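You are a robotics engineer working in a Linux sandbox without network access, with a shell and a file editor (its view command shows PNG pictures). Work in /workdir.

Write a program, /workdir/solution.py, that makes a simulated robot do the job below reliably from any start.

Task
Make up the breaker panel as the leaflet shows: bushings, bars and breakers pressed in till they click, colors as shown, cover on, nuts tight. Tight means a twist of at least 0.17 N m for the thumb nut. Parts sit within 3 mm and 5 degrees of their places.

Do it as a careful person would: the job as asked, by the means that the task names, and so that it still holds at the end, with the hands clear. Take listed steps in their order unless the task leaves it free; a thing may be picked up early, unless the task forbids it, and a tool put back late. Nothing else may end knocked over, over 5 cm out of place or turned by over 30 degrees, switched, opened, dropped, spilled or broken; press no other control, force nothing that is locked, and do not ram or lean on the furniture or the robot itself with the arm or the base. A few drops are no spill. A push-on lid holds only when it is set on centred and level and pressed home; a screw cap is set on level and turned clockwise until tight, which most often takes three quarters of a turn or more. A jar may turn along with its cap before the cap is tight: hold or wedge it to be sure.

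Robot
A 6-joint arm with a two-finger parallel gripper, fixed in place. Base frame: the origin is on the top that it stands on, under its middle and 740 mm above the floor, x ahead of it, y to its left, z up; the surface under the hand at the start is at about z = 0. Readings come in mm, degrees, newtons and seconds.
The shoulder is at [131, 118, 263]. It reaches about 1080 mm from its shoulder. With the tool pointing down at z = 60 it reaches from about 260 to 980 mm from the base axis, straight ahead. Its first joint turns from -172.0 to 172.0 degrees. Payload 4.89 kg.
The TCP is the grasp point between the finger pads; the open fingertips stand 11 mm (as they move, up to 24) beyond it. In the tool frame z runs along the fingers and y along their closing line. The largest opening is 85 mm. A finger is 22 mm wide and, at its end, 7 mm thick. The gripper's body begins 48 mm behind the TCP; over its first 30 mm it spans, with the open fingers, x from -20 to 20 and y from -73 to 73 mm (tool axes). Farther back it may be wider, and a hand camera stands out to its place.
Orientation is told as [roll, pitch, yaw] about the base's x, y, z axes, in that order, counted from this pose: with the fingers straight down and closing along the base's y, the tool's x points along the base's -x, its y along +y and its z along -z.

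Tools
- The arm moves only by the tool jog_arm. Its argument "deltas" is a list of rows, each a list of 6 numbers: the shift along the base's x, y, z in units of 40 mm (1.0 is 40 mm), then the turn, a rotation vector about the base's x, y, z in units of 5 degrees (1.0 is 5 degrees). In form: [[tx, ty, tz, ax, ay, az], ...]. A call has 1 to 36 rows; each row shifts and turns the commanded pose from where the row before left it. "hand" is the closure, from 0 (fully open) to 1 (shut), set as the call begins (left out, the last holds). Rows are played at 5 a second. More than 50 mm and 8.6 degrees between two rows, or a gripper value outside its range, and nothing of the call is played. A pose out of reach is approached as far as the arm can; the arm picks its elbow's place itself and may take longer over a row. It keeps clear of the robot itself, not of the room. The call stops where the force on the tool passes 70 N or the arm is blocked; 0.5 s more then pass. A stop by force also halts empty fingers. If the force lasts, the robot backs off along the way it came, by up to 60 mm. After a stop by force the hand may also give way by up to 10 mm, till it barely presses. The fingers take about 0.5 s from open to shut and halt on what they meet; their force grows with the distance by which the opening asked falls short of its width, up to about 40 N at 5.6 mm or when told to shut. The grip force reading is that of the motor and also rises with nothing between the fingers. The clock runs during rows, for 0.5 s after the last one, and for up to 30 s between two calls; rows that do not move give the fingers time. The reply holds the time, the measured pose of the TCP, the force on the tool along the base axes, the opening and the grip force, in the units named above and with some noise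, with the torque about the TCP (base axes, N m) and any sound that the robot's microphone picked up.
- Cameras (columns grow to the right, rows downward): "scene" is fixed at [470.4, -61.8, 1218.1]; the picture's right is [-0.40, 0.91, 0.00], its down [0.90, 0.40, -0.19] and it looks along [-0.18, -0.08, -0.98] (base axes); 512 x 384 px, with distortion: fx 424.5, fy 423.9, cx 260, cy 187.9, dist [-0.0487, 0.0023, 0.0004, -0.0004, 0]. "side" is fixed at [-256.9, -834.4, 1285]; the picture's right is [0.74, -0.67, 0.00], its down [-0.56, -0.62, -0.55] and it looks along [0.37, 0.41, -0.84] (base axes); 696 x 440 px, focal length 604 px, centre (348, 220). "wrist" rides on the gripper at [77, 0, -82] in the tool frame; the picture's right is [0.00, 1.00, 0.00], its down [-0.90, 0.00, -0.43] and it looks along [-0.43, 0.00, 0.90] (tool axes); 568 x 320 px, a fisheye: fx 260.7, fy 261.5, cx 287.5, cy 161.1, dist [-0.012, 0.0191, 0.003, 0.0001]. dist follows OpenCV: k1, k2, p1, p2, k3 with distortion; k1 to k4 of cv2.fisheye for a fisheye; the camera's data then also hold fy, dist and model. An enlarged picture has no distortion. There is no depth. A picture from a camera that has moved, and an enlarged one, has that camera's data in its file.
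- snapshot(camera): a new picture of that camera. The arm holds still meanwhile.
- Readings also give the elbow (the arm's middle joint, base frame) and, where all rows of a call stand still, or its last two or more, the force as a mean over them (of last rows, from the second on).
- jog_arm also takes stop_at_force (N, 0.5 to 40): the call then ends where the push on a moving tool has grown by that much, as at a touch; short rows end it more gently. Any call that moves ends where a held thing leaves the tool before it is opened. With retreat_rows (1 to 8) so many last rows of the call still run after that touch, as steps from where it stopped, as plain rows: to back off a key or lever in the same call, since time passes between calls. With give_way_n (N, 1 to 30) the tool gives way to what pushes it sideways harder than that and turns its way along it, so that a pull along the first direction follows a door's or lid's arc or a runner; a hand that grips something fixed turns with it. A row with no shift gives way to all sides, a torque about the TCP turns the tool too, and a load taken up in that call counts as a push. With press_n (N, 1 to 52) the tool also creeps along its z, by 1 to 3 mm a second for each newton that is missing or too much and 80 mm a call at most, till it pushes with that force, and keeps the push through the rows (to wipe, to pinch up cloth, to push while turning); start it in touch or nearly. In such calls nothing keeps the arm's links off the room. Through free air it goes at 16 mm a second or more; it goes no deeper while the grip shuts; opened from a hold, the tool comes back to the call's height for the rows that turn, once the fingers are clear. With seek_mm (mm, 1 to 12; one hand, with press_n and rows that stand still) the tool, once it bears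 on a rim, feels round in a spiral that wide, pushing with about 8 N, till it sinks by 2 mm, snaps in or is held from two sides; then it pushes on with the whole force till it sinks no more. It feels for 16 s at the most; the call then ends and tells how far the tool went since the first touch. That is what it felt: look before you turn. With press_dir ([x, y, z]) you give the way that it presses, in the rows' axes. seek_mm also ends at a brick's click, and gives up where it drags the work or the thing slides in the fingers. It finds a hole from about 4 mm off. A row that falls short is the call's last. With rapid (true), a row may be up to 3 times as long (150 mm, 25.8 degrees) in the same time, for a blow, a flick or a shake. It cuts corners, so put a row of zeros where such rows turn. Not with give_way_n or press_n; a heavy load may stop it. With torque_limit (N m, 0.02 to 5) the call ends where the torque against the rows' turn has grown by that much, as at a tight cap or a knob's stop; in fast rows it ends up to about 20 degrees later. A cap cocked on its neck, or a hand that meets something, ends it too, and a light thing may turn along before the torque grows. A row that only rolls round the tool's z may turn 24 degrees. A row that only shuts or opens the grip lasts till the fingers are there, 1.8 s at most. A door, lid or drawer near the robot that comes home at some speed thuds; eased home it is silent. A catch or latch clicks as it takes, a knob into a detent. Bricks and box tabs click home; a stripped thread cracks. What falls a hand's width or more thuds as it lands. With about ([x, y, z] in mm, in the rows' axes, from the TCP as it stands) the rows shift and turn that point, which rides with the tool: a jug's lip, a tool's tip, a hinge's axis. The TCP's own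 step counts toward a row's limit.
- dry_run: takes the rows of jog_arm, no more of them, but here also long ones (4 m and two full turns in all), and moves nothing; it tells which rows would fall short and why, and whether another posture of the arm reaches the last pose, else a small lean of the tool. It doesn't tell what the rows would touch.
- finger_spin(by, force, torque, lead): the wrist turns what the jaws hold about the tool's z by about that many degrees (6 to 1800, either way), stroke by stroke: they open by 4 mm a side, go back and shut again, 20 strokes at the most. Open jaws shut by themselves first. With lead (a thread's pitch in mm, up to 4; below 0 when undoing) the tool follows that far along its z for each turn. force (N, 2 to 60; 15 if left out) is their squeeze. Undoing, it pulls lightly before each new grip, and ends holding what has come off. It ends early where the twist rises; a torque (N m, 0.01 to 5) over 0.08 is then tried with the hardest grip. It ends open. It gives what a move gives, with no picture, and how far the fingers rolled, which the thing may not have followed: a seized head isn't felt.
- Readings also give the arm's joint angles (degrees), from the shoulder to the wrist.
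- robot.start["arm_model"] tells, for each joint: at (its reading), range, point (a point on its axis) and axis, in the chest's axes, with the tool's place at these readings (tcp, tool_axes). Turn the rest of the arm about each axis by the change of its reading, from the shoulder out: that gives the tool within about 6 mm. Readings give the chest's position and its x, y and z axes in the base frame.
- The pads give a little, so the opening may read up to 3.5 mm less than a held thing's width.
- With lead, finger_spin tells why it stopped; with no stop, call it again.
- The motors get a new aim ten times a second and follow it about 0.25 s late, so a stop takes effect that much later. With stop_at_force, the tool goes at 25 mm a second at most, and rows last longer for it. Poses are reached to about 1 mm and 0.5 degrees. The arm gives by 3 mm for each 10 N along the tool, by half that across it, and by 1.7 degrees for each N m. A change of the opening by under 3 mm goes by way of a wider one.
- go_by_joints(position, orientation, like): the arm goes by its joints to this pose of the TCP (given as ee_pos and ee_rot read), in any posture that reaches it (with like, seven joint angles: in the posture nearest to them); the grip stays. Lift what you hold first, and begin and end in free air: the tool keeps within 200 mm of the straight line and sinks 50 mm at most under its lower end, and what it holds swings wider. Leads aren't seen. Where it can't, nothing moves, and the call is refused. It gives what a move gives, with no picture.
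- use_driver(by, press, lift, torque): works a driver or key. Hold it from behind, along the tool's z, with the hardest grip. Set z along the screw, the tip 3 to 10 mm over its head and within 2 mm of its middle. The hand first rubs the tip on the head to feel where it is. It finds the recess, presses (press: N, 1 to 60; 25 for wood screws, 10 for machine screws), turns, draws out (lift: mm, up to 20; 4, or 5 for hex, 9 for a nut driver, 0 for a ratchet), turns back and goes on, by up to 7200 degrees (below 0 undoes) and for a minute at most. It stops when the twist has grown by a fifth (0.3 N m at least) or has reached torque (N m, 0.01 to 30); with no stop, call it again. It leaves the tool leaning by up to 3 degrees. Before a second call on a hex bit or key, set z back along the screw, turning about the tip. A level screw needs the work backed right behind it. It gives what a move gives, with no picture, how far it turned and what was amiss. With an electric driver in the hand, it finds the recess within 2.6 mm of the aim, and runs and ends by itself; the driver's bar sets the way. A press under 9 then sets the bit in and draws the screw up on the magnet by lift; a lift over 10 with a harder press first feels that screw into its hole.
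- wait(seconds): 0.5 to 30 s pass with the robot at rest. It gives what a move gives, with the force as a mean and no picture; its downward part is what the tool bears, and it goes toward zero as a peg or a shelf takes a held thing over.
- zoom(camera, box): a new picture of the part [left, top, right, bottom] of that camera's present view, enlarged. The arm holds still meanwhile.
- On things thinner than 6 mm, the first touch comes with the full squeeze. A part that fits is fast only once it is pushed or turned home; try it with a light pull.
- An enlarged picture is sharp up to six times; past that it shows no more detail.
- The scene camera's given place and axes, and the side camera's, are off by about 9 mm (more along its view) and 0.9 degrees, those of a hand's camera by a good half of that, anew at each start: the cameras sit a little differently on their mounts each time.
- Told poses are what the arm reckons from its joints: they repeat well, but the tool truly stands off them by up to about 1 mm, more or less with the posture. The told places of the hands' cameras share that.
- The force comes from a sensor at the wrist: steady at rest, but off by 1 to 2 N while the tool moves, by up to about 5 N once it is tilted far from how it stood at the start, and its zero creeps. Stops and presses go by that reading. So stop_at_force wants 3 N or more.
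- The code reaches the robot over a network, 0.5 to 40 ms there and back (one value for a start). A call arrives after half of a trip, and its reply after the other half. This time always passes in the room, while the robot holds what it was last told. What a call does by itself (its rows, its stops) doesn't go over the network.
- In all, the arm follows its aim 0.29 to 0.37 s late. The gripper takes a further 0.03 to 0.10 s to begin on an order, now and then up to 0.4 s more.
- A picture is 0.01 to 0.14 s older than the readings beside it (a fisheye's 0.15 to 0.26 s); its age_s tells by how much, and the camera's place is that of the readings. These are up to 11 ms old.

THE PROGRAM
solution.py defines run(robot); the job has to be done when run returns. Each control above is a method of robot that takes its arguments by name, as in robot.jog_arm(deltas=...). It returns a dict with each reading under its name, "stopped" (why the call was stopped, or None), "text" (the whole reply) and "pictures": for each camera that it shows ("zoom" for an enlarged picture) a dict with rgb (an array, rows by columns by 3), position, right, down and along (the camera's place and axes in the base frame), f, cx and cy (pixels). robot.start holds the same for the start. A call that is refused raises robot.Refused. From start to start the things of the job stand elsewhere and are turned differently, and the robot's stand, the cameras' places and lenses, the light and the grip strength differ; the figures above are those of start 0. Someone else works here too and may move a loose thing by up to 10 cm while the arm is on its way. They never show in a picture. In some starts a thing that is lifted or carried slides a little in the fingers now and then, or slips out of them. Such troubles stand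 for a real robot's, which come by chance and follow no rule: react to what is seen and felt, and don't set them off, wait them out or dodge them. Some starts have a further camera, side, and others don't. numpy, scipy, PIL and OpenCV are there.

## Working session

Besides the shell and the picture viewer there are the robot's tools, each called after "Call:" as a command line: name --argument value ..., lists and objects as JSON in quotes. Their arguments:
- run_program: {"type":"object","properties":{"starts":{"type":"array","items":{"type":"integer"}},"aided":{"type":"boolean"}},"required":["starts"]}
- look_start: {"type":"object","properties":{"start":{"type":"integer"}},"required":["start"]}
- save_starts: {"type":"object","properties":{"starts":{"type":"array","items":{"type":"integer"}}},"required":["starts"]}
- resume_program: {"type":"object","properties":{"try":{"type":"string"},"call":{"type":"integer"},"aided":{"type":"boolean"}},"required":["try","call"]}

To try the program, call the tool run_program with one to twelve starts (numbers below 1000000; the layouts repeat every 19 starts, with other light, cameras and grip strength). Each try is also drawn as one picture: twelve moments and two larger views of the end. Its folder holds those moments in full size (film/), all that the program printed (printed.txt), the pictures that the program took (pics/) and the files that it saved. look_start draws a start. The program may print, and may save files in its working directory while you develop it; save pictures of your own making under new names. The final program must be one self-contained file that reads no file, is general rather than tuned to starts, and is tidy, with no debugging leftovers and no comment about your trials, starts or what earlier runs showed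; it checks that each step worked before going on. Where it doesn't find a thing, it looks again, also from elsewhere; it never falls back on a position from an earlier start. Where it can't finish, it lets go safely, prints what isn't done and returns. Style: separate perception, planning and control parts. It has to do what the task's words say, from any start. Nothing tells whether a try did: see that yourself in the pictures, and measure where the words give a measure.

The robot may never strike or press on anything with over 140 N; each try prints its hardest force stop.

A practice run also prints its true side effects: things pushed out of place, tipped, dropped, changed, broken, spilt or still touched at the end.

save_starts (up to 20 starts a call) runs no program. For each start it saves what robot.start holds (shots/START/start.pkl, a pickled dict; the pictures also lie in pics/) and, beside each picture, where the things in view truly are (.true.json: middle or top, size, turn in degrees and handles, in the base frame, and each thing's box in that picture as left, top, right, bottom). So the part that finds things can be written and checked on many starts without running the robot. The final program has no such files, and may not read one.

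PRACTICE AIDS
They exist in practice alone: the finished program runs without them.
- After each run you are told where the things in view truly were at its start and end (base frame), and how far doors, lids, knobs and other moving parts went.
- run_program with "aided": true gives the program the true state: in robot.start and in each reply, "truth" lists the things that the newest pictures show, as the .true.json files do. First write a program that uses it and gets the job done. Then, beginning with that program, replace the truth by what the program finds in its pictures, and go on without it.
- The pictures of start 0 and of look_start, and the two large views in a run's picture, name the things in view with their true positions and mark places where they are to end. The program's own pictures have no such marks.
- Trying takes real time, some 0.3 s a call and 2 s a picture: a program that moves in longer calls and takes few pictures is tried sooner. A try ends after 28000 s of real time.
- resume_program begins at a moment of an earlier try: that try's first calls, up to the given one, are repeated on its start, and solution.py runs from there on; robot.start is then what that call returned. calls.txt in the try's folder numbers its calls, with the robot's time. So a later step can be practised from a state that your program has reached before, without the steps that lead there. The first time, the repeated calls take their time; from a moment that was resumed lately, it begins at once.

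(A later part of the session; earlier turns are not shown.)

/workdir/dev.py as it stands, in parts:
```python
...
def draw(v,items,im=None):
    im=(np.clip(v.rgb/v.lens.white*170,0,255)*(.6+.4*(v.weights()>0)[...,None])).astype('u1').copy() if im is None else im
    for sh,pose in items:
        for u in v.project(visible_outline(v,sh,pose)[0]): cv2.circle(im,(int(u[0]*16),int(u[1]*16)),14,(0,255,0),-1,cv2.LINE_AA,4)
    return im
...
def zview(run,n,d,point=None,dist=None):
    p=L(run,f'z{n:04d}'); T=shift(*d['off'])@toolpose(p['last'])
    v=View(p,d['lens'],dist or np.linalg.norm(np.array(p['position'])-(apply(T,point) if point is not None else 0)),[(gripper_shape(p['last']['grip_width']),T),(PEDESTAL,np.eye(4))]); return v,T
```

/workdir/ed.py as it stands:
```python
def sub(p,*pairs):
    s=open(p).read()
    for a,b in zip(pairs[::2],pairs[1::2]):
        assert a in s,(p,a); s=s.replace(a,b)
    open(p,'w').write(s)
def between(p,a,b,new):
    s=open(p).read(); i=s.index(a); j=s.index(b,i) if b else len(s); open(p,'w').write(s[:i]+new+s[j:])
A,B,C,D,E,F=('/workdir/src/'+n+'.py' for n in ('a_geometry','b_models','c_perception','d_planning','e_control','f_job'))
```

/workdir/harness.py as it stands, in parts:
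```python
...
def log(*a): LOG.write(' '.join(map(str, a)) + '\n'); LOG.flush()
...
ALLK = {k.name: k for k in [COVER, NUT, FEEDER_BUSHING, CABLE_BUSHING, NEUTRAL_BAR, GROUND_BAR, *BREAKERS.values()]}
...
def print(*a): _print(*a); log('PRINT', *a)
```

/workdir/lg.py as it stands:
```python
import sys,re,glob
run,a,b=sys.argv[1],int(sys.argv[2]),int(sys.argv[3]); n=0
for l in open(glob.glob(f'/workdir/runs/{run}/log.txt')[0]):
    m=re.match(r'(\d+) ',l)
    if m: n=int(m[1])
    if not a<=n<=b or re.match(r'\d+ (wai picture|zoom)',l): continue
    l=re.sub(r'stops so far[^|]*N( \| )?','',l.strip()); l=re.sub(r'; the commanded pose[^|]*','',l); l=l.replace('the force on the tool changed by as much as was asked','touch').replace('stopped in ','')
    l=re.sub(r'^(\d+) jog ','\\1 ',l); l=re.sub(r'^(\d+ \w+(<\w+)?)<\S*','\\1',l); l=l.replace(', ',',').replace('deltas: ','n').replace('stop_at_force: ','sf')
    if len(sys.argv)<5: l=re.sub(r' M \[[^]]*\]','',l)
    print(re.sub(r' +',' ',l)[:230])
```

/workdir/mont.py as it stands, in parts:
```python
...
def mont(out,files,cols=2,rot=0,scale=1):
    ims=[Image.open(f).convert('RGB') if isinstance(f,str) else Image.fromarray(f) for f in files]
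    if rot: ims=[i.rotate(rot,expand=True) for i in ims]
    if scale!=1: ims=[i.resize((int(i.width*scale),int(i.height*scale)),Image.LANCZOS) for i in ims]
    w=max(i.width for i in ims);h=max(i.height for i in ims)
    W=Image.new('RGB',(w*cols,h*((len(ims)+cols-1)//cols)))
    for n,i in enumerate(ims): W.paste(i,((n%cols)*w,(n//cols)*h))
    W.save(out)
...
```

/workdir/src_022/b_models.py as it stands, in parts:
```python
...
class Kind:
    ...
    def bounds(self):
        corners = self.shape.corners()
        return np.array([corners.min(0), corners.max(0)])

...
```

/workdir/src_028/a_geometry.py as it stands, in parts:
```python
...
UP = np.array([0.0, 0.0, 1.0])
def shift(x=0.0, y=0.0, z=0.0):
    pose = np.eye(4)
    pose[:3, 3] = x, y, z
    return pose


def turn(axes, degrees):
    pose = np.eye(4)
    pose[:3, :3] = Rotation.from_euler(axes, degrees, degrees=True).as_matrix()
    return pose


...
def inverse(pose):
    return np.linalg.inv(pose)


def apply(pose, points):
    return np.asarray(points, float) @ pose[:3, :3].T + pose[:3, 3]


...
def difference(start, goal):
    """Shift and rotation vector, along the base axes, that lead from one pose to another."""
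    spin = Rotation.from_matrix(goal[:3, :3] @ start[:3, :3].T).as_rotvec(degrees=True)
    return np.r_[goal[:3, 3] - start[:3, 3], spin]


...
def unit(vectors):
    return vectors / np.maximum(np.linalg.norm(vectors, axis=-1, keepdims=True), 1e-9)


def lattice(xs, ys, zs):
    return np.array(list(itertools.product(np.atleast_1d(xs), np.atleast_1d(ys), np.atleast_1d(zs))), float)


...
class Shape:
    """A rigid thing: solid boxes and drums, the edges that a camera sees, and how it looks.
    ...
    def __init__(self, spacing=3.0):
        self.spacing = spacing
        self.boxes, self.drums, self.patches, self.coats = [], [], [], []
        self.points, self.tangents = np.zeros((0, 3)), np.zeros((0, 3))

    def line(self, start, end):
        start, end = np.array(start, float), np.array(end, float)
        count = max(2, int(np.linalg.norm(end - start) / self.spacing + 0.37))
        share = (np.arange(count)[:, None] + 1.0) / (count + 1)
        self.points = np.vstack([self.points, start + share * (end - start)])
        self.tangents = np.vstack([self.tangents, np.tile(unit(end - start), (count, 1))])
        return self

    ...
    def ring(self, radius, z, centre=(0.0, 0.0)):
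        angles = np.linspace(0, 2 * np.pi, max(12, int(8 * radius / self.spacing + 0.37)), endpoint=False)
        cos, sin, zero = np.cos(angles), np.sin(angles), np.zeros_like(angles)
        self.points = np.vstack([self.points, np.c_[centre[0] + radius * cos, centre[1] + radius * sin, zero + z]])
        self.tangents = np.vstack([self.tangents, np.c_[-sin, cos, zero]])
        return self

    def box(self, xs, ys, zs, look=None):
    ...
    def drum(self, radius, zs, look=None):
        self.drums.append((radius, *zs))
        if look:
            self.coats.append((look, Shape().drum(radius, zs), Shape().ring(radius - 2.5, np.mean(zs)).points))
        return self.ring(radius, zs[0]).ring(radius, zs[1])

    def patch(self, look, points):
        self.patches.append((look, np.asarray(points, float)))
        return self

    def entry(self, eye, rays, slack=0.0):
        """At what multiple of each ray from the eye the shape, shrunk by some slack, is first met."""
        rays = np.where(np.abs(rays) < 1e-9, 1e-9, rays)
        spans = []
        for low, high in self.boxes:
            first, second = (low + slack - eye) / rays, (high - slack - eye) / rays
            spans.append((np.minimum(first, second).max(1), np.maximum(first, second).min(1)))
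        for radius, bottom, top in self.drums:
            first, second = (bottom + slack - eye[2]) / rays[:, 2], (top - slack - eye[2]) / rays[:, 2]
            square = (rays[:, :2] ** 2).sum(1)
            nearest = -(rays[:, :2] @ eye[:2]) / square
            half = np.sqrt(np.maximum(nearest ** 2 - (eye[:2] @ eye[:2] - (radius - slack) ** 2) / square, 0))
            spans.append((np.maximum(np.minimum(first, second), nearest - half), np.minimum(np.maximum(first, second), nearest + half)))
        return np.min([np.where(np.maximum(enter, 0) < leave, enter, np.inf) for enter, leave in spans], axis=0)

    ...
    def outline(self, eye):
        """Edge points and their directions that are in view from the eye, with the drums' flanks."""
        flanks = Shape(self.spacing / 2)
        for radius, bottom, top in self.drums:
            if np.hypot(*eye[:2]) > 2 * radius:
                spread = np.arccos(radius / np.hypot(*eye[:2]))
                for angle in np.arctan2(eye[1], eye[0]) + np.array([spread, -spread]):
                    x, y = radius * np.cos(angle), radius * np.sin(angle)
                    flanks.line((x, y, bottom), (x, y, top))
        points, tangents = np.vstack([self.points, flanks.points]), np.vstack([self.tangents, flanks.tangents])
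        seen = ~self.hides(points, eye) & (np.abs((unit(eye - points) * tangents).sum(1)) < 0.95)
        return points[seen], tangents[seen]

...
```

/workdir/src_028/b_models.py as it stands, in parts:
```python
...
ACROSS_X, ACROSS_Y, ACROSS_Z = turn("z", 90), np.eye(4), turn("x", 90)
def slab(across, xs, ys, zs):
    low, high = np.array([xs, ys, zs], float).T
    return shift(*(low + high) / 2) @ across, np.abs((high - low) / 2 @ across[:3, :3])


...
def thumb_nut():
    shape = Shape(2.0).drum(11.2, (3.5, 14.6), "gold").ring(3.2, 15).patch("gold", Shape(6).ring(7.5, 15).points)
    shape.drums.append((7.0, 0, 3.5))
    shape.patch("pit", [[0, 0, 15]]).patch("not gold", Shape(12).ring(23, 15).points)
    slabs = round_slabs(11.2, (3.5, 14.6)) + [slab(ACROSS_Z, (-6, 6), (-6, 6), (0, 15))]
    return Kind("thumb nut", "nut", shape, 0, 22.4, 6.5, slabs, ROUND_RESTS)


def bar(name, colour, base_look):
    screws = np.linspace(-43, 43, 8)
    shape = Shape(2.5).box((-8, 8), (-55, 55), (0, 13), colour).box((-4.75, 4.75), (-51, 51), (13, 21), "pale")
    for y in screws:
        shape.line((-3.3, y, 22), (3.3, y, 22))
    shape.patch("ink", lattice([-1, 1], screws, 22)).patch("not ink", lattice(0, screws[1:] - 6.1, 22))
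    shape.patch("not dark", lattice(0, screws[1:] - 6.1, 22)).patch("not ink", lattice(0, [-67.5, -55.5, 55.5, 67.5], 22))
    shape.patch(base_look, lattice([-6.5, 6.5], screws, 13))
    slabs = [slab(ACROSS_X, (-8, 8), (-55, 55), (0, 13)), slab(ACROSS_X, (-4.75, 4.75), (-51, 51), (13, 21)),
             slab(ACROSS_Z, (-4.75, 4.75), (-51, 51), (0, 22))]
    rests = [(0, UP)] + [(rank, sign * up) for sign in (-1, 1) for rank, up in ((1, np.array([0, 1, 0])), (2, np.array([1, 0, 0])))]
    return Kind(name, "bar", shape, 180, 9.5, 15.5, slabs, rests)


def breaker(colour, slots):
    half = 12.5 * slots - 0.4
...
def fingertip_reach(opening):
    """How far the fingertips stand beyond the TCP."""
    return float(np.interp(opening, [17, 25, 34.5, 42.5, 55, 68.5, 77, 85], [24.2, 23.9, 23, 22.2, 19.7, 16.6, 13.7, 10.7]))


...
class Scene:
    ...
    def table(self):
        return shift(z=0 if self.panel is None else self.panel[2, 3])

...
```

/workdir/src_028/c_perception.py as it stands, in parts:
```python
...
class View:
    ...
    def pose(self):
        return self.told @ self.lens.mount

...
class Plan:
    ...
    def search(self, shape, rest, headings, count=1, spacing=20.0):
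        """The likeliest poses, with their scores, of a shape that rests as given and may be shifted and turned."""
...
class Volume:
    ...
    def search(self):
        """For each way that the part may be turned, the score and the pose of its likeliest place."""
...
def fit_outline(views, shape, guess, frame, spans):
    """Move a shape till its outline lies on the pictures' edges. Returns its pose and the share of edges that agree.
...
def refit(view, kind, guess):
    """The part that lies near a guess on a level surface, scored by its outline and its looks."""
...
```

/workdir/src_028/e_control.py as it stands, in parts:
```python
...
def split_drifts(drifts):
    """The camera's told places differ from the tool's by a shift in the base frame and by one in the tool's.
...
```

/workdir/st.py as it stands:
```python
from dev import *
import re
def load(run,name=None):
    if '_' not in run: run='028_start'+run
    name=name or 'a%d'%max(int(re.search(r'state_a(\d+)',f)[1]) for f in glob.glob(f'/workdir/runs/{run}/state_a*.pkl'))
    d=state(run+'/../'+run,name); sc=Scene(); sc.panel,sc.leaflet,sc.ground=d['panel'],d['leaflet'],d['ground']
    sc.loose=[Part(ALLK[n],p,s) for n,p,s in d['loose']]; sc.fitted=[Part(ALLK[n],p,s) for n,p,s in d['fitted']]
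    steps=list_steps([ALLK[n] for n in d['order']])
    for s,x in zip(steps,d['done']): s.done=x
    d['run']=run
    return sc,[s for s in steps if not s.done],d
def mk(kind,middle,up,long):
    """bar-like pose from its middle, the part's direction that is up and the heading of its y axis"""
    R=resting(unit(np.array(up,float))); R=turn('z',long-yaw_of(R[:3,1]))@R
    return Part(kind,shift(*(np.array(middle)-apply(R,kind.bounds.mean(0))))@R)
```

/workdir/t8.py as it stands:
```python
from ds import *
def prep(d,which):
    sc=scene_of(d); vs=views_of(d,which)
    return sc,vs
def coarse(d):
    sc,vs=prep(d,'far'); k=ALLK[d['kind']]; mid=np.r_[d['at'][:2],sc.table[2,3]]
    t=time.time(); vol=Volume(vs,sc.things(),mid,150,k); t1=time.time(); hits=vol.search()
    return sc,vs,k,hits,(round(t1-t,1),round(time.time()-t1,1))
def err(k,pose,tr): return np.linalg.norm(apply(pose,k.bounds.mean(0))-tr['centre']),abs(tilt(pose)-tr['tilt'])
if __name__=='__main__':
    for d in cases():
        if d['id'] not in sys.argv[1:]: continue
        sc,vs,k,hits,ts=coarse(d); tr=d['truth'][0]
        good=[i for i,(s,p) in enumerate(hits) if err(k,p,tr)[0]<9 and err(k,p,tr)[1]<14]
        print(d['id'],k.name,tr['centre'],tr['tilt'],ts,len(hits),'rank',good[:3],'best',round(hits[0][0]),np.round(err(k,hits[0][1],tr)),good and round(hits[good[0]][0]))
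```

```bash
cd /workdir && python lg.py 028_start42 205 244 | grep -v settle | cut -c1-210; echo; python lg.py 028_start48 505 543 | grep -v settle | cut -c1-210
```

```text
205 travel {n24} t403 [362.1,-307.1,149.1] [-0.3,-25.2,-43.6] F [-1.0,-0.6,-1.0] w 23.2
FIND_IN_HAND ('cable bushing',[-0.6,0.1,0.5,-0.2,-0.7,0.0]) 0.1s
208 move {n2} t406 [361.2,-306.9,148.9] [0.2,-25.5,-44.3] F [-1.1,-0.4,-1.2] w 23.2
209 touch {n23,sf7} t411 [361.3,-306.6,63.8] [-0.2,-25.1,-44.1] F [-1.1,-0.9,-1.0] w 23.2
210 touch<click_in {n8,sf12} t413 [360.8,-306.7,52.9] [0.1,-25.1,-43.7] F [-1.2,-0.6,-1.1] w 23.2 heard: snap | row 8: touch
211 set_opening<let_go {n2,hand: 0.64} t414 [360.8,-306.7,52.9] [0.1,-25.1,-43.7] F [-1.09,-0.66,-0.7] w 31.3
212 touch<let_go {n21,sf12} t419 [360.7,-306.5,130.2] [0.1,-25.1,-43.7] F [-1.0,-0.6,-1.5] w 31.3
STEP 5 neutral bar in its seat
SAVED a7 at call 212 real 589
213 travel {n7} t422 [339.0,-189.8,251.3] [-0.1,0.1,-59.2] F [-0.3,-0.1,0.0] w 31.3
214 go_ flip<travel<pick<fit<advance {} t426 [339.2,-190.0,251.0] [0.0,0.0,120.7] F [0.1,-0.2,-0.3] w 31.3
215 travel {n11,hand: 0.68} t429 [65.8,-379.8,131.6] [-0.1,-10.0,86.6] F [0.5,0.2,0.5] w 27.3
INSPECT neutral bar [ 66.2 -375.4 11.4] up [0. 0. 1.] h -4 s 0.59 0.2s
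218 move {n2} t431 [66.7,-378.8,131.7] [-0.1,-9.9,86.1] F [-0.6,-0.1,0.3] w 27.3
219 touch {n24,sf7} t437 [66.6,-378.1,41.4] [-0.1,-9.9,86.1] F [-0.8,0.1,0.5] w 27.3
224 set_opening<grasp {n2,hand: 1.0} t441 [66.7,-378.4,41.6] [0.1,-10.4,86.1] F [-0.54,0.16,0.35] w 9.3
225 set_opening<grasp {n2,hand: 0.85} t442 [66.7,-378.4,41.6] [0.1,-10.4,86.1] F [-0.42,0.08,0.32] w 13.3
226 touch<grasp {n5,sf4} t444 [65.7,-379.1,37.2] [-0.1,-10.0,86.6] F [-0.2,1.1,3.3] w 13.3
227 set_opening<grasp {n2,hand: 1.0} t445 [65.5,-379.3,37.7] [-0.1,-10.0,86.7] F [-0.62,0.14,4.51] w 9.3
FIND_IN_HAND ('neutral bar',[-0.6,0.3,1.2,-0.2,-0.4,-0.2]) 0.1s
230 touch<carry {n9,sf20} t449 [66.3,-378.9,66.4] [-0.1,-10.0,86.6] F [-0.6,0.4,-0.4] w 8.7
231 travel {n19} t453 [225.4,-122.8,147.1] [0.0,-10.0,90.2] F [-0.5,0.0,0.4] w 8.7
FIND_IN_HAND ('neutral bar',[-2.6,-0.4,2.9,0.5,-0.2,-0.1]) 0.1s
234 move {n4} t456 [237.0,-125.5,146.9] [8.5,-9.3,89.3] F [-0.7,0.7,0.1] w 8.7
235 touch {n10,sf7} t459 [236.7,-125.7,111.9] [8.5,-9.9,88.7] F [-0.1,0.5,0.2] w 8.7
236 touch {n12,sf7} t462 [230.7,-126.0,71.2] [8.5,-9.9,89.2] F [0.3,0.6,0.4] w 8.7
237 touch<fit_bar {n6,sf4} t463 [230.6,-125.3,65.8] [8.5,-9.5,89.2] F [0.3,1.1,3.7] w 8.7
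238 set_opening<fit_bar {n2,hand: 0.84} t465 [230.5,-125.4,64.7] [8.5,-9.5,89.2] F [-0.11,0.65,1.43] w 14.3
239 move {n4} t466 [231.1,-122.3,80.2] [8.6,-10.0,89.2] F [0.2,0.1,0.3] w 14.3
240 set_opening<fit_bar {n2,hand: 1.0} t467 [231.1,-122.3,80.1] [8.6,-10.0,89.1] F [0.12,0.25,0.23] w 0.0
241 touch<click_in {n9,sf12} t469 [230.4,-122.5,72.9] [8.6,-10.0,89.2] F [-0.2,-0.1,1.9] w 0.0 row 7: touch
242 press<click_in {n5,press_n: 18,seek_mm: 2.5} t486 [231.5,-124.8,71.9] [8.4,-8.9,89.1] F [0.9,0.52,8.96] w 0.0 the tool went since the first touch: [0.8,-2.5,-0.8]
243 press<click_in {n5,press_n: 18,seek_mm: 4.0} t503 [226.6,-121.5,73.0] [8.6,-8.8,90.1] F [1.48,-0.39,8.57] w 0.0 the tool went since the first touch: [-4.6,3.3,1.0]
PRINT neutral bar in its seat: it didn't click
244 ease<let_go {n1} t504 [226.2,-121.4,73.4] [8.7,-8.8,90.1] F [1.9,-0.1,4.7] w 0.0

505 touch<click_in {n9,sf12} t1256 [229.1,-118.0,71.2] [8.2,1.0,90.1] F [-0.1,0.9,2.6] w 0.0 row 8: touch
506 press<click_in {n5,press_n: 18,seek_mm: 2.5} t1274 [230.4,-118.4,66.6] [7.8,0.0,89.6] F [1.0,1.62,8.79] w 0.0 the tool went since the first touch: [1.0,-0.7,-4.2] | heard: snap
507 ease<let_go {n1} t1274 [230.1,-119.3,66.7] [7.8,0.1,89.6] F [0.5,1.9,1.4] w 0.0
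508 set_opening<let_go {n2,hand: 0.92} t1276 [230.1,-119.4,66.7] [7.8,0.1,89.6] F [0.28,1.0,1.14] w 8.2
509 touch {n9,sf12} t1278 [234.1,-120.1,97.1] [7.8,0.1,89.6] F [0.0,0.6,0.7] w 8.2
510 touch<let_go {n10,sf12} t1281 [234.4,-120.0,130.5] [7.8,0.1,89.6] F [0.0,0.6,0.9] w 8.2
STEP 6 ground bar in its seat
SAVED a7 at call 510 real 2015
511 travel {n7} t1284 [338.4,-190.2,250.3] [0.1,0.1,120.7] F [0.2,0.5,0.0] w 8.2
512 go_ flip<travel<pick<fit<advance {} t1289 [339.0,-190.6,250.9] [0.1,-0.1,-59.3] F [0.1,0.5,0.3] w 8.2
513 travel {n14,hand: 0.68} t1292 [100.4,-594.0,130.2] [0.0,0.2,-60.1] F [0.4,0.9,0.4] w 26.9
INSPECT ground bar [ 99.5 -594.7 11.3] up [0. 0. 1.] h 30 s 0.61 0.3s
516 move {n2} t1294 [100.7,-595.2,130.2] [0.0,0.2,-60.1] F [0.2,0.8,0.2] w 26.9
517 touch {n24,sf7} t1300 [100.4,-595.8,40.7] [-0.2,-0.1,-59.7] F [0.4,0.6,0.5] w 26.9
519 set_opening<grasp {n2,hand: 1.0} t1302 [99.7,-594.6,40.5] [-0.2,-0.1,-59.7] F [0.31,0.68,0.57] w 9.2
520 set_opening<grasp {n2,hand: 0.85} t1304 [100.6,-594.6,40.5] [-0.2,-0.1,-59.7] F [0.16,0.7,0.37] w 13.3
521 touch<grasp {n6,sf4} t1305 [100.4,-594.6,36.0] [-0.2,-0.1,-59.7] F [0.4,0.5,1.3] w 13.3 row 6: touch
522 set_opening<grasp {n2,hand: 1.0} t1307 [100.4,-594.5,36.3] [-0.2,-0.1,-59.7] F [0.37,0.64,1.49] w 9.2
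FIND_IN_HAND ('ground bar',[3.3,0.5,-4.1,-1.1,3.8,-0.2]) 0.1s
525 touch<carry {n9,sf20} t1310 [100.5,-594.2,66.3] [-0.2,-0.1,-59.7] F [0.7,0.5,-0.2] w 9.2
526 travel {n19} t1315 [224.9,-262.7,144.9] [0.1,-0.1,-90.1] F [0.6,0.5,0.1] w 8.8
FIND_IN_HAND ('ground bar',[-3.9,-0.7,4.4,0.1,-2.8,-0.3]) 0.1s
529 move {n4} t1318 [236.7,-259.5,145.5] [-8.1,2.7,-90.3] F [0.6,1.0,0.5] w 8.8
530 touch {n10,sf7} t1320 [236.8,-260.4,112.0] [-8.1,2.7,-90.3] F [0.3,0.8,0.7] w 8.8
531 touch {n12,sf7} t1323 [230.9,-260.7,72.3] [-8.2,2.3,-90.4] F [0.4,0.3,0.5] w 8.8
536 touch<fit_bar {n6,sf4} t1328 [231.1,-259.4,65.7] [-8.1,2.9,-90.4] F [0.6,0.9,0.9] w 8.8
537 set_opening<fit_bar {n2,hand: 0.84} t1330 [231.1,-259.4,65.7] [-8.1,2.9,-90.4] F [0.47,0.73,1.1] w 13.9
538 move {n4} t1331 [230.1,-264.3,80.1] [-8.1,2.3,-90.4] F [0.5,0.6,0.2] w 13.9
539 set_opening<fit_bar {n2,hand: 1.0} t1332 [230.1,-264.2,80.1] [-8.1,2.3,-90.4] F [0.38,0.51,0.15] w 0.0
540 touch<click_in {n9,sf12} t1335 [229.0,-264.4,70.6] [-8.1,2.9,-90.3] F [-0.3,0.1,2.3] w 0.0 row 8: touch
541 press<click_in {n5,press_n: 18,seek_mm: 2.5} t1352 [226.0,-264.8,71.1] [-7.8,2.9,-90.4] F [3.16,-0.6,9.24] w 0.0 the tool went since the first touch: [-3.5,-0.7,0.8]
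542 press<click_in {n5,press_n: 18,seek_mm: 4.0} t1369 [226.2,-269.0,70.0] [-8.1,2.7,-91.8] F [0.3,0.57,8.79] w 0.0 the tool went since the first touch: [0.5,-4.3,-1.2]
PRINT ground bar in its seat: it didn't click
543 ease<let_go {n1} t1370 [226.4,-268.1,70.8] [-8.1,2.7,-91.8] F [0.0,0.8,1.1] w 0.0
```

```bash
cd /workdir && python - <<'E'
import re,glob,numpy as np
from collections import defaultdict
S=defaultdict(list)
for f in sorted(glob.glob('runs/028*/log.txt')):
    n=0; last=None; car=False
    for l in open(f):
        m=re.match(r'(\d+) (\w+) (\S+)',l)
        if m:
            n=int(m[1])
            if 'grasp' in m[3]: car=False
            if 'carry' in m[3]: car=True
        m=re.search(r"FIND_IN_HAND \('(.*)', (.*)\)",l)
        if m:
            v=eval(m[2]); fam=m[1].split()[-1]
            if v is None: print(f[14:16],n,m[1],'None'); continue
            S[fam,car].append(v)
            if car and (np.linalg.norm(v[:3])>1 or np.linalg.norm(v[3:])>1.5): print(f[14:16],n,m[1],last,v)
            last=v
for k,v in sorted(S.items()): print(k,len(v),np.median(v,0).round(1),np.std(v,0).round(1))
E
```

```text
39 144 cable bushing [-0.3, -0.7, 2.9, 0.1, 4.7, -0.0] [-0.7, 0.1, -1.2, 0.2, -5.2, 0.0]
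39 169 cable bushing [-0.5, -0.8, 1.2, -0.3, -1.1, -0.0] [-1.0, -0.1, 1.1, -0.1, -1.0, 0.0]
39 225 ground bar [-3.1, 0.2, 2.8, -0.4, -0.1, -0.1] [-1.7, -0.3, 1.6, -0.6, -1.8, 0.5]
39 289 red breaker [-0.7, -0.6, 2.2, -0.1, -0.3, 0.2] [0.4, 0.7, -0.9, -0.5, -0.3, -0.2]
39 530 cover [0.5, -0.5, 0.8, 0.4, -0.1, 0.2] [0.9, 0.2, 0.7, -0.3, 0.3, 0.4]
39 558 thumb nut [0.1, -0.8, 0.9, -0.1, 2.5, 0.0] [-1.2, 0.3, 1.7, -0.1, -4.7, -0.0]
40 479 ground bar [-2.0, -0.6, 0.6, 0.6, 0.3, 0.3] [-3.2, 0.0, 3.5, 0.1, -1.8, 0.4]
41 453 cover [-0.2, 0.3, 0.4, 0.1, -0.1, -0.1] [-0.1, 0.9, 0.7, 0.1, 0.3, -0.2]
41 691 thumb nut [0.1, -0.0, 0.3, 0.0, 2.6, 0.0] [0.3, -0.1, -0.6, -0.1, -1.6, 0.0]
41 823 thumb nut [-0.7, 0.3, 0.7, 0.0, -2.0, 0.0] [-0.2, 0.2, 0.4, -0.1, 2.4, 0.0]
42 100 feeder bushing [-0.5, 0.4, 0.9, 0.2, -0.2, 0.0] [-0.5, 0.5, 1.4, -0.4, -0.5, 0.0]
42 233 neutral bar [-0.6, 0.3, 1.2, -0.2, -0.4, -0.2] [-2.6, -0.4, 2.9, 0.5, -0.2, -0.1]
42 380 ground bar [0.3, -0.0, -0.9, -0.1, 0.8, 0.2] [-2.6, 0.2, 3.1, 0.7, -1.3, -0.3]
42 465 ground bar [-2.6, -0.0, 1.8, 1.2, -0.0, 0.3] [-1.0, -0.2, 0.6, 0.1, -1.2, -0.4]
42 519 red breaker [-0.7, 0.5, 1.4, -0.2, -0.0, 0.1] [-2.4, 1.3, 2.5, -1.0, -2.6, -0.1]
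42 654 blue breaker [-1.2, 0.7, 2.2, -0.2, -0.3, -0.1] [0.2, -0.7, -1.1, 0.4, -0.1, 0.0]
43 662 ground bar [-1.9, -0.6, 2.6, -0.4, -1.4, 0.2] [-0.5, -0.1, 0.9, 0.6, -0.6, 0.1]
43 918 blue breaker [-0.4, -0.8, 2.0, 0.2, -0.1, -0.1] [0.2, -0.2, -1.2, 0.0, -0.6, 0.4]
43 1104 thumb nut [-0.4, -0.4, 0.9, 0.0, -2.0, -0.0] [-0.4, -0.4, 0.7, -0.2, 2.7, -0.0]
44 124 cable bushing [-0.7, -0.2, 1.7, 0.1, -0.4, -0.0] [-0.3, -0.2, 1.2, 0.0, 0.0, -0.0]
44 145 cable bushing [-1.2, -0.7, 2.0, 0.7, -1.0, -0.0] [-1.1, -0.1, 0.6, 0.1, -0.5, -0.0]
45 208 ground bar [-2.6, -0.6, 1.6, 1.0, 0.5, 0.2] [-1.2, 0.2, 1.2, -0.1, -1.5, -0.1]
45 431 cover [-0.3, -0.3, 0.1, 0.4, -0.1, 0.0] [0.0, 0.4, 1.0, -0.3, 0.8, 0.4]
45 547 thumb nut [-0.0, 0.1, 0.5, -0.0, 1.0, 0.0] [-0.8, 0.1, 0.8, -0.0, -0.4, -0.0]
47 155 cable bushing [-0.6, -0.1, 1.5, 0.2, -1.4, 0.0] [-1.1, 0.1, 0.6, 0.1, -0.5, -0.0]
47 231 ground bar [-2.6, 0.0, 1.4, 0.1, -1.0, -0.1] [-2.6, 0.5, 2.7, -1.8, -0.9, -0.3]
47 892 cover [0.5, -0.2, 0.2, 0.3, -0.1, -0.1] [0.3, 0.4, 1.1, 0.1, 0.7, 0.2]
48 497 neutral bar [1.6, -0.4, -0.7, -0.2, 1.0, 0.2] [-2.5, 0.2, 2.9, -0.1, -0.5, -0.4]
48 528 ground bar [3.3, 0.5, -4.1, -1.1, 3.8, -0.2] [-3.9, -0.7, 4.4, 0.1, -2.8, -0.3]
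48 610 ground bar [0.9, -0.5, -0.3, 0.2, -0.4, -0.5] [-1.8, -0.0, 1.8, -0.1, -0.2, 0.1]
48 636 main breaker [0.3, -1.5, 0.9, 0.8, -0.1, 0.3] [0.0, 1.0, -0.5, -1.1, -0.0, -0.2]
48 867 cover [-0.0, -0.3, 0.6, 0.6, 0.2, -0.4] [0.3, 0.1, 1.2, -0.7, -0.5, 0.4]
49 176 cable bushing [-1.7, -0.2, 2.4, 0.5, -1.1, 0.0] [-0.6, -0.2, 1.0, 0.1, -0.2, 0.0]
50 175 neutral bar [-3.8, -0.1, 2.7, 0.2, -0.3, 0.4] [-1.2, -1.0, -0.4, 0.5, -1.2, 0.3]
50 383 yellow breaker [-2.2, -0.6, -0.6, 0.0, -2.2, -0.5] [1.3, 0.1, 1.6, -0.2, 1.8, 0.3]
50 818 thumb nut [-0.5, -0.4, 0.5, 0.0, -0.8, -0.0] [0.2, 0.0, 0.4, -0.1, 1.7, 0.0]
('bar', False) 26 [-2.2 -0.1  1.8 -0.2 -0.2  0.1] [1.8 0.3 1.6 0.6 1.2 0.3]
('bar', True) 21 [-1.   0.   0.7  0.1 -0.5 -0.1] [1.3 0.4 1.4 0.5 1.  0.3]
('breaker', False) 83 [-0.7 -0.1  1.6 -0.1 -0.2 -0.1] [0.4 0.5 0.5 0.2 0.3 0.2]
('breaker', True) 75 [ 0.   0.1  0.  -0.2 -0.1 -0.1] [0.4 0.4 0.5 0.3 0.4 0.2]
('bushing', False) 62 [-0.9 -0.2  1.5  0.  -0.4  0. ] [0.3 0.3 0.5 0.2 0.7 0. ]
('bushing', True) 60 [-0.1  0.  -0.1  0.  -0.2  0. ] [0.4 0.2 0.5 0.1 0.7 0. ]
('cover', False) 9 [ 0.  -0.3  0.2  0.4  0.1 -0.1] [0.3 0.3 0.3 0.1 0.2 0.2]
('cover', True) 8 [0.  0.4 0.7 0.  0.3 0.2] [0.4 0.2 0.2 0.3 0.4 0.2]
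('nut', False) 17 [ 0.1 -0.2  0.4  0.   1.4  0. ] [0.4 0.4 0.5 0.1 1.7 0. ]
('nut', True) 16 [-0.4 -0.   0.2 -0.1 -0.2  0. ] [0.4 0.2 0.5 0.1 1.6 0. ]
```

```bash
cd /workdir && cat > /tmp/p1.py <<'E'
from ed import *
sub(A,'''        self.points, self.tangents = np.zeros((0, 3)), np.zeros((0, 3))
''','''        self.points, self.tangents = np.zeros((0, 3)), np.zeros((0, 3))
        self.marks = []
''','''    def patch(self, look, points):''','''    def mark(self, figure, pose):
        """Draw a flat figure on a face, which looks along the pose's z."""
        self.marks.append((pose[:3, 2], apply(pose, figure.points), figure.tangents @ pose[:3, :3].T))
        return self

    def patch(self, look, points):''','''    def entry(self, eye, rays, slack=0.0):''','''    def distance(self, points):
        """About how far points lie outside the shape; below 0 inside it."""
        gaps = [np.maximum(low - points, points - high).max(-1) for low, high in self.boxes]
        gaps += [np.max([np.linalg.norm(points[..., :2], axis=-1) - radius, bottom - points[..., 2], points[..., 2] - top], axis=0)
                 for radius, bottom, top in self.drums]
        return np.min(gaps, axis=0)

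    def entry(self, eye, rays, slack=0.0):''','''        points, tangents = np.vstack([self.points, flanks.points]), np.vstack([self.tangents, flanks.tangents])
''','''        marks = [edges for facing, *edges in self.marks if facing @ unit(eye) > 0.6]
        points, tangents = (np.vstack(rows) for rows in zip((self.points, self.tangents), (flanks.points, flanks.tangents), *marks))
''','''with the drums' flanks."""''','''with the drums' flanks and the marks."""''')
sub(B,'''    shape = Shape(2.0).drum(11.2, (3.5, 14.6), "gold").ring(3.2, 15).patch("gold", Shape(6).ring(7.5, 15).points)
    shape.drums.append((7.0, 0, 3.5))
''','''    shape = Shape(2.0).drum(11.2, (3.5, 14.6), "gold").drum(6.0, (0, 3.5)).ring(3.2, 15).ring(3.4, 0)
    shape.patch("gold", Shape(6).ring(7.5, 15).points)
''')
between(B,'def bar(name','    rests = [(0, UP)] + [(rank, sign * up)','''def bar(name, colour, base_look):
    screws = np.linspace(-42, 42, 8)
    base, strip = ((-7.9, 7.9), (-55, 55), (0, 11.8)), ((-4.8, 4.8), (-50.8, 50.8), (11.8, 21.8))
    shape, holes = Shape(2.5).box(*base, colour).box(*strip, "pale"), Shape()
    for y in screws:
        shape.mark(Shape(2.5).line((-3, y, 0), (3, y, 0)), shift(z=24.4))
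        holes.ring(2.05, 0, (0, y))
    holes.points, holes.tangents = holes.points[::3], holes.tangents[::3]
    for side in (-1, 1):
        shape.mark(holes, shift(4.8 * side, 0, 17) @ turn("y", 90 * side))
    shape.patch("ink", lattice([-1, 1], screws, 24)).patch("not ink", lattice(0, screws[1:] - 6, 22))
    shape.patch("not dark", lattice(0, screws[1:] - 6, 22)).patch("not ink", lattice(0, [-66, -54, 54, 66], 22))
    shape.patch(base_look, lattice([-6.5, 6.5], screws, 12))
    slabs = [slab(ACROSS_X, *base), slab(ACROSS_X, *strip), slab(ACROSS_Z, *strip[:2], (0, 22))]
''')
E
python /tmp/p1.py; cat t7.py | head -30; cat t10.py; cat t9.py | head -30
```

```text
from dev import *
def mk(run,name):
    d=state(run+'/../'+run,name); sc=Scene(); sc.panel,sc.leaflet=d['panel'],d['leaflet']; steps=list_steps([ALLK[n] for n in d['order']])
    sc.loose=[Part(ALLK[n],p,s) for n,p,s in d['loose']]; sc.fitted=[Part(ALLK[n],p,s) for n,p,s in d['fitted']]
    r=state(run+'/../'+run,'ready'); sc.ground=ConvexHull(np.vstack([apply(p,ALLK[n].corners) for n,p,s in r['loose']]+[apply(sc.panel,PANEL.corners())])[:,:2]).equations
    return sc,steps,d
if __name__=='__main__':
  for s in (0,2,3,4,5,6,8,10,12):
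    sc,steps,d=mk(f'022_start{s}','ready'); o=[]; t=time.time()
    for st in steps:
        parts=[p for p in sc.loose if p.kind is st.kind]
        T=plan_fit(sc,st,parts)
        if T is None:
            o.append('X' if parts else '?')
            if parts: sc.loose.remove(parts[0])
        else: o.append('f' if T.flipped else '.'); sc.loose.remove(T.part)
        sc.fitted.append(Part(st.kind,sc.panel@st.place))
    print(s,''.join(o),round(time.time()-t,1))
from t9 import *
def two(d):
    sc,vs=prep(d,'far'); k=ALLK[d['kind']]; tr=d['truth'][0]; t=time.time(); ws=views_of(d,'near')
    near=[(s,p) for s,p in sc.things(table=False) if np.hypot(*(p[:2,3]-d['at'][:2]))<330]
    for v in vs+ws: v.screen(near)
    a=find_tumbled(vs,k,np.r_[d['at'][:2],sc.table[2,3]],150); t1=time.time()
    b=find_tumbled(ws+vs[:1]+vs[3:],k,np.r_[np.array(tr['centre'][:2])+7,sc.table[2,3]],36)
    pickle.dump([(a.score,a.pose),(b.score,b.pose)],open(f'cache/{d["id"]}f.pkl','wb'))
    return f"{d['id']} {k.name[:6]} t{t1-t:.0f}+{time.time()-t1:.0f} far {a.score:.2f} {np.round(err(k,a.pose,tr))} near {b.score:.2f} {np.round(err(k,b.pose,tr))}"
if __name__=='__main__':
    with Pool(2) as P: print('\n'.join(P.map(two,tumbled(),1)))
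from t8 import *
from multiprocessing import Pool
cv2.setNumThreads(1)
def one(d):
    sc,vs,k,hits,ts=coarse(d); tr=d['truth'][0]
    pickle.dump(hits[:1500],open(f'cache/{d["id"]}.pkl','wb'))
    good=[i for i,(s,p) in enumerate(hits) if err(k,p,tr)[0]<9 and err(k,p,tr)[1]<14]
    return f"{d['id']} {k.name[:6]} d{np.hypot(*(d['at'][:2]-tr['centre'][:2])):.0f} t{sum(ts):.0f} rank {good[:2]} {round(hits[0][0])}/{good and round(hits[good[0]][0])}"
def tumbled(): return [d for d in cases() if d['truth'] and (d['truth'][0]['tilt']>0 or d['truth'][0]['centre'][2] not in (11,12,37)) and (len(sys.argv)<2 or d['id'] in sys.argv[1:])]
if __name__=='__main__':
    with Pool(2) as P: print(' | '.join(P.map(one,tumbled(),1)))
```

```bash
cd /workdir && sed -i 's/facing @ unit(eye) > 0.6\]/facing @ unit(eye) > 0.45]/' src/a_geometry.py && cat > t21.py <<'E'
from st import *
from collections import defaultdict
FAM=sys.argv[1]
def cases():
  for f in sorted(glob.glob('runs/028*/log.txt')):
    run=f.split('/')[1]; n=0; cur=None; z=None
    for l in open(f):
        m=re.match(r'(\d+) (\w+) (\S+)',l)
        if m and m[2]=='zoom': z=int(m[1])
        m=re.search(r"INSPECT (.*) \[(.*)\] up .* h (\S+) s (\S+)",l)
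        if m: cur=dict(run=run,kind=ALLK[m[1]],mid=np.array(m[2].split(),float),h=float(m[3]),s=float(m[4]),z=[z])
        if 'FIND_IN_HAND' in l and cur:
            cur['z'].append(z)
            if len(cur['z'])==3:
                if cur['kind'].family==FAM: yield cur
                cur=None
        if l.startswith('PRINT'): cur=None
ims=[]; R=defaultdict(list)
for c in cases():
    sc,steps,d=load(c['run']); k=c['kind']; d['off'],_=split_drifts(d['drifts'])
    g=shift(*c['mid'][:2],sc.table[2,3])@turn('z',c['h'])@shift(*-k.bounds.mean(0)[:2])
    v,T=zview(c['run'],c['z'][0],d,dist=200); v,T=zview(c['run'],c['z'][0],d,dist=np.linalg.norm(v.eye-c['mid']))
    p=refit(v,k,g); R['insp'].append([c['s'],p.score,*difference(g,p.pose)[[0,1,5]]])
    vs=[]
    for n in c['z'][1:]:
        v,T=zview(c['run'],n,d,dist=200)
        if not vs: held=inverse(T)@p.pose
        vs.append(zview(c['run'],n,d,dist=np.linalg.norm(v.eye-apply(T@held,[k.grip_offset,0,k.bounds[1,2]/2]))))
    for name,sx in (('free',3),('lock',0)):
        gs=[held]; ag=[]
        for v,T in vs:
            pads=shift(*apply(T,[0,0,fingertip_reach(k.grip_width)-4]))@turn('z',np.degrees(np.arctan2(-T[0,1],T[1,1])))
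            pose,a=fit_outline([v],k.shape,T@gs[-1],pads,(sx,.9,3,.9,min(6,200/k.radius),.9*bool(k.period))); gs.append(inverse(T)@pose); ag.append(a)
            if name=='lock' and len(ims)<8: ims.append(cv2.resize(draw(v,[(k.shape,pose)]),(420,420)))
        R[name].append([*difference(gs[0],gs[1])[[0,1,2,4]],*difference(gs[1],gs[2])[[0,1,2,4]],*ag])
for k,v in R.items(): print(k,len(v),'\n med',np.median(v,0),'\n std',np.std(v,0),'\n min',np.min(v,0),'\n max',np.max(v,0))
mont('o.png',ims,4)
E
python t21.py bar
```

```text
insp 21 
 med [ 0.82  0.81  0.02 -0.05  0.01] 
 std [0.12 0.11 0.31 0.58 0.25] 
 min [ 0.53  0.5  -0.68 -0.99 -0.43] 
 max [0.99 0.94 0.59 1.1  0.39]
free 21 
 med [-0.31 -0.21  1.26 -0.36 -0.25  0.06  0.55 -0.3   0.95  0.97] 
 std [0.96 0.49 0.9  0.67 1.11 0.29 1.01 0.63 0.05 0.04] 
 min [-2.43 -1.08 -0.85 -0.96 -2.75 -0.42 -1.53 -2.51  0.82  0.83] 
 max [1.86 0.85 3.63 1.81 2.19 0.71 3.1  0.15 1.   1.  ]
lock 21 
 med [ 0.02 -0.27  0.78  0.05 -0.06 -0.02  0.15 -0.19  0.89  0.91] 
 std [0.22 0.47 1.02 0.81 0.17 0.22 0.79 0.63 0.07 0.08] 
 min [-0.35 -0.99 -1.22 -1.34 -0.51 -0.43 -1.71 -1.77  0.74  0.66] 
 max [0.45 0.77 2.35 1.7  0.23 0.29 1.45 0.81 1.   0.98]
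```

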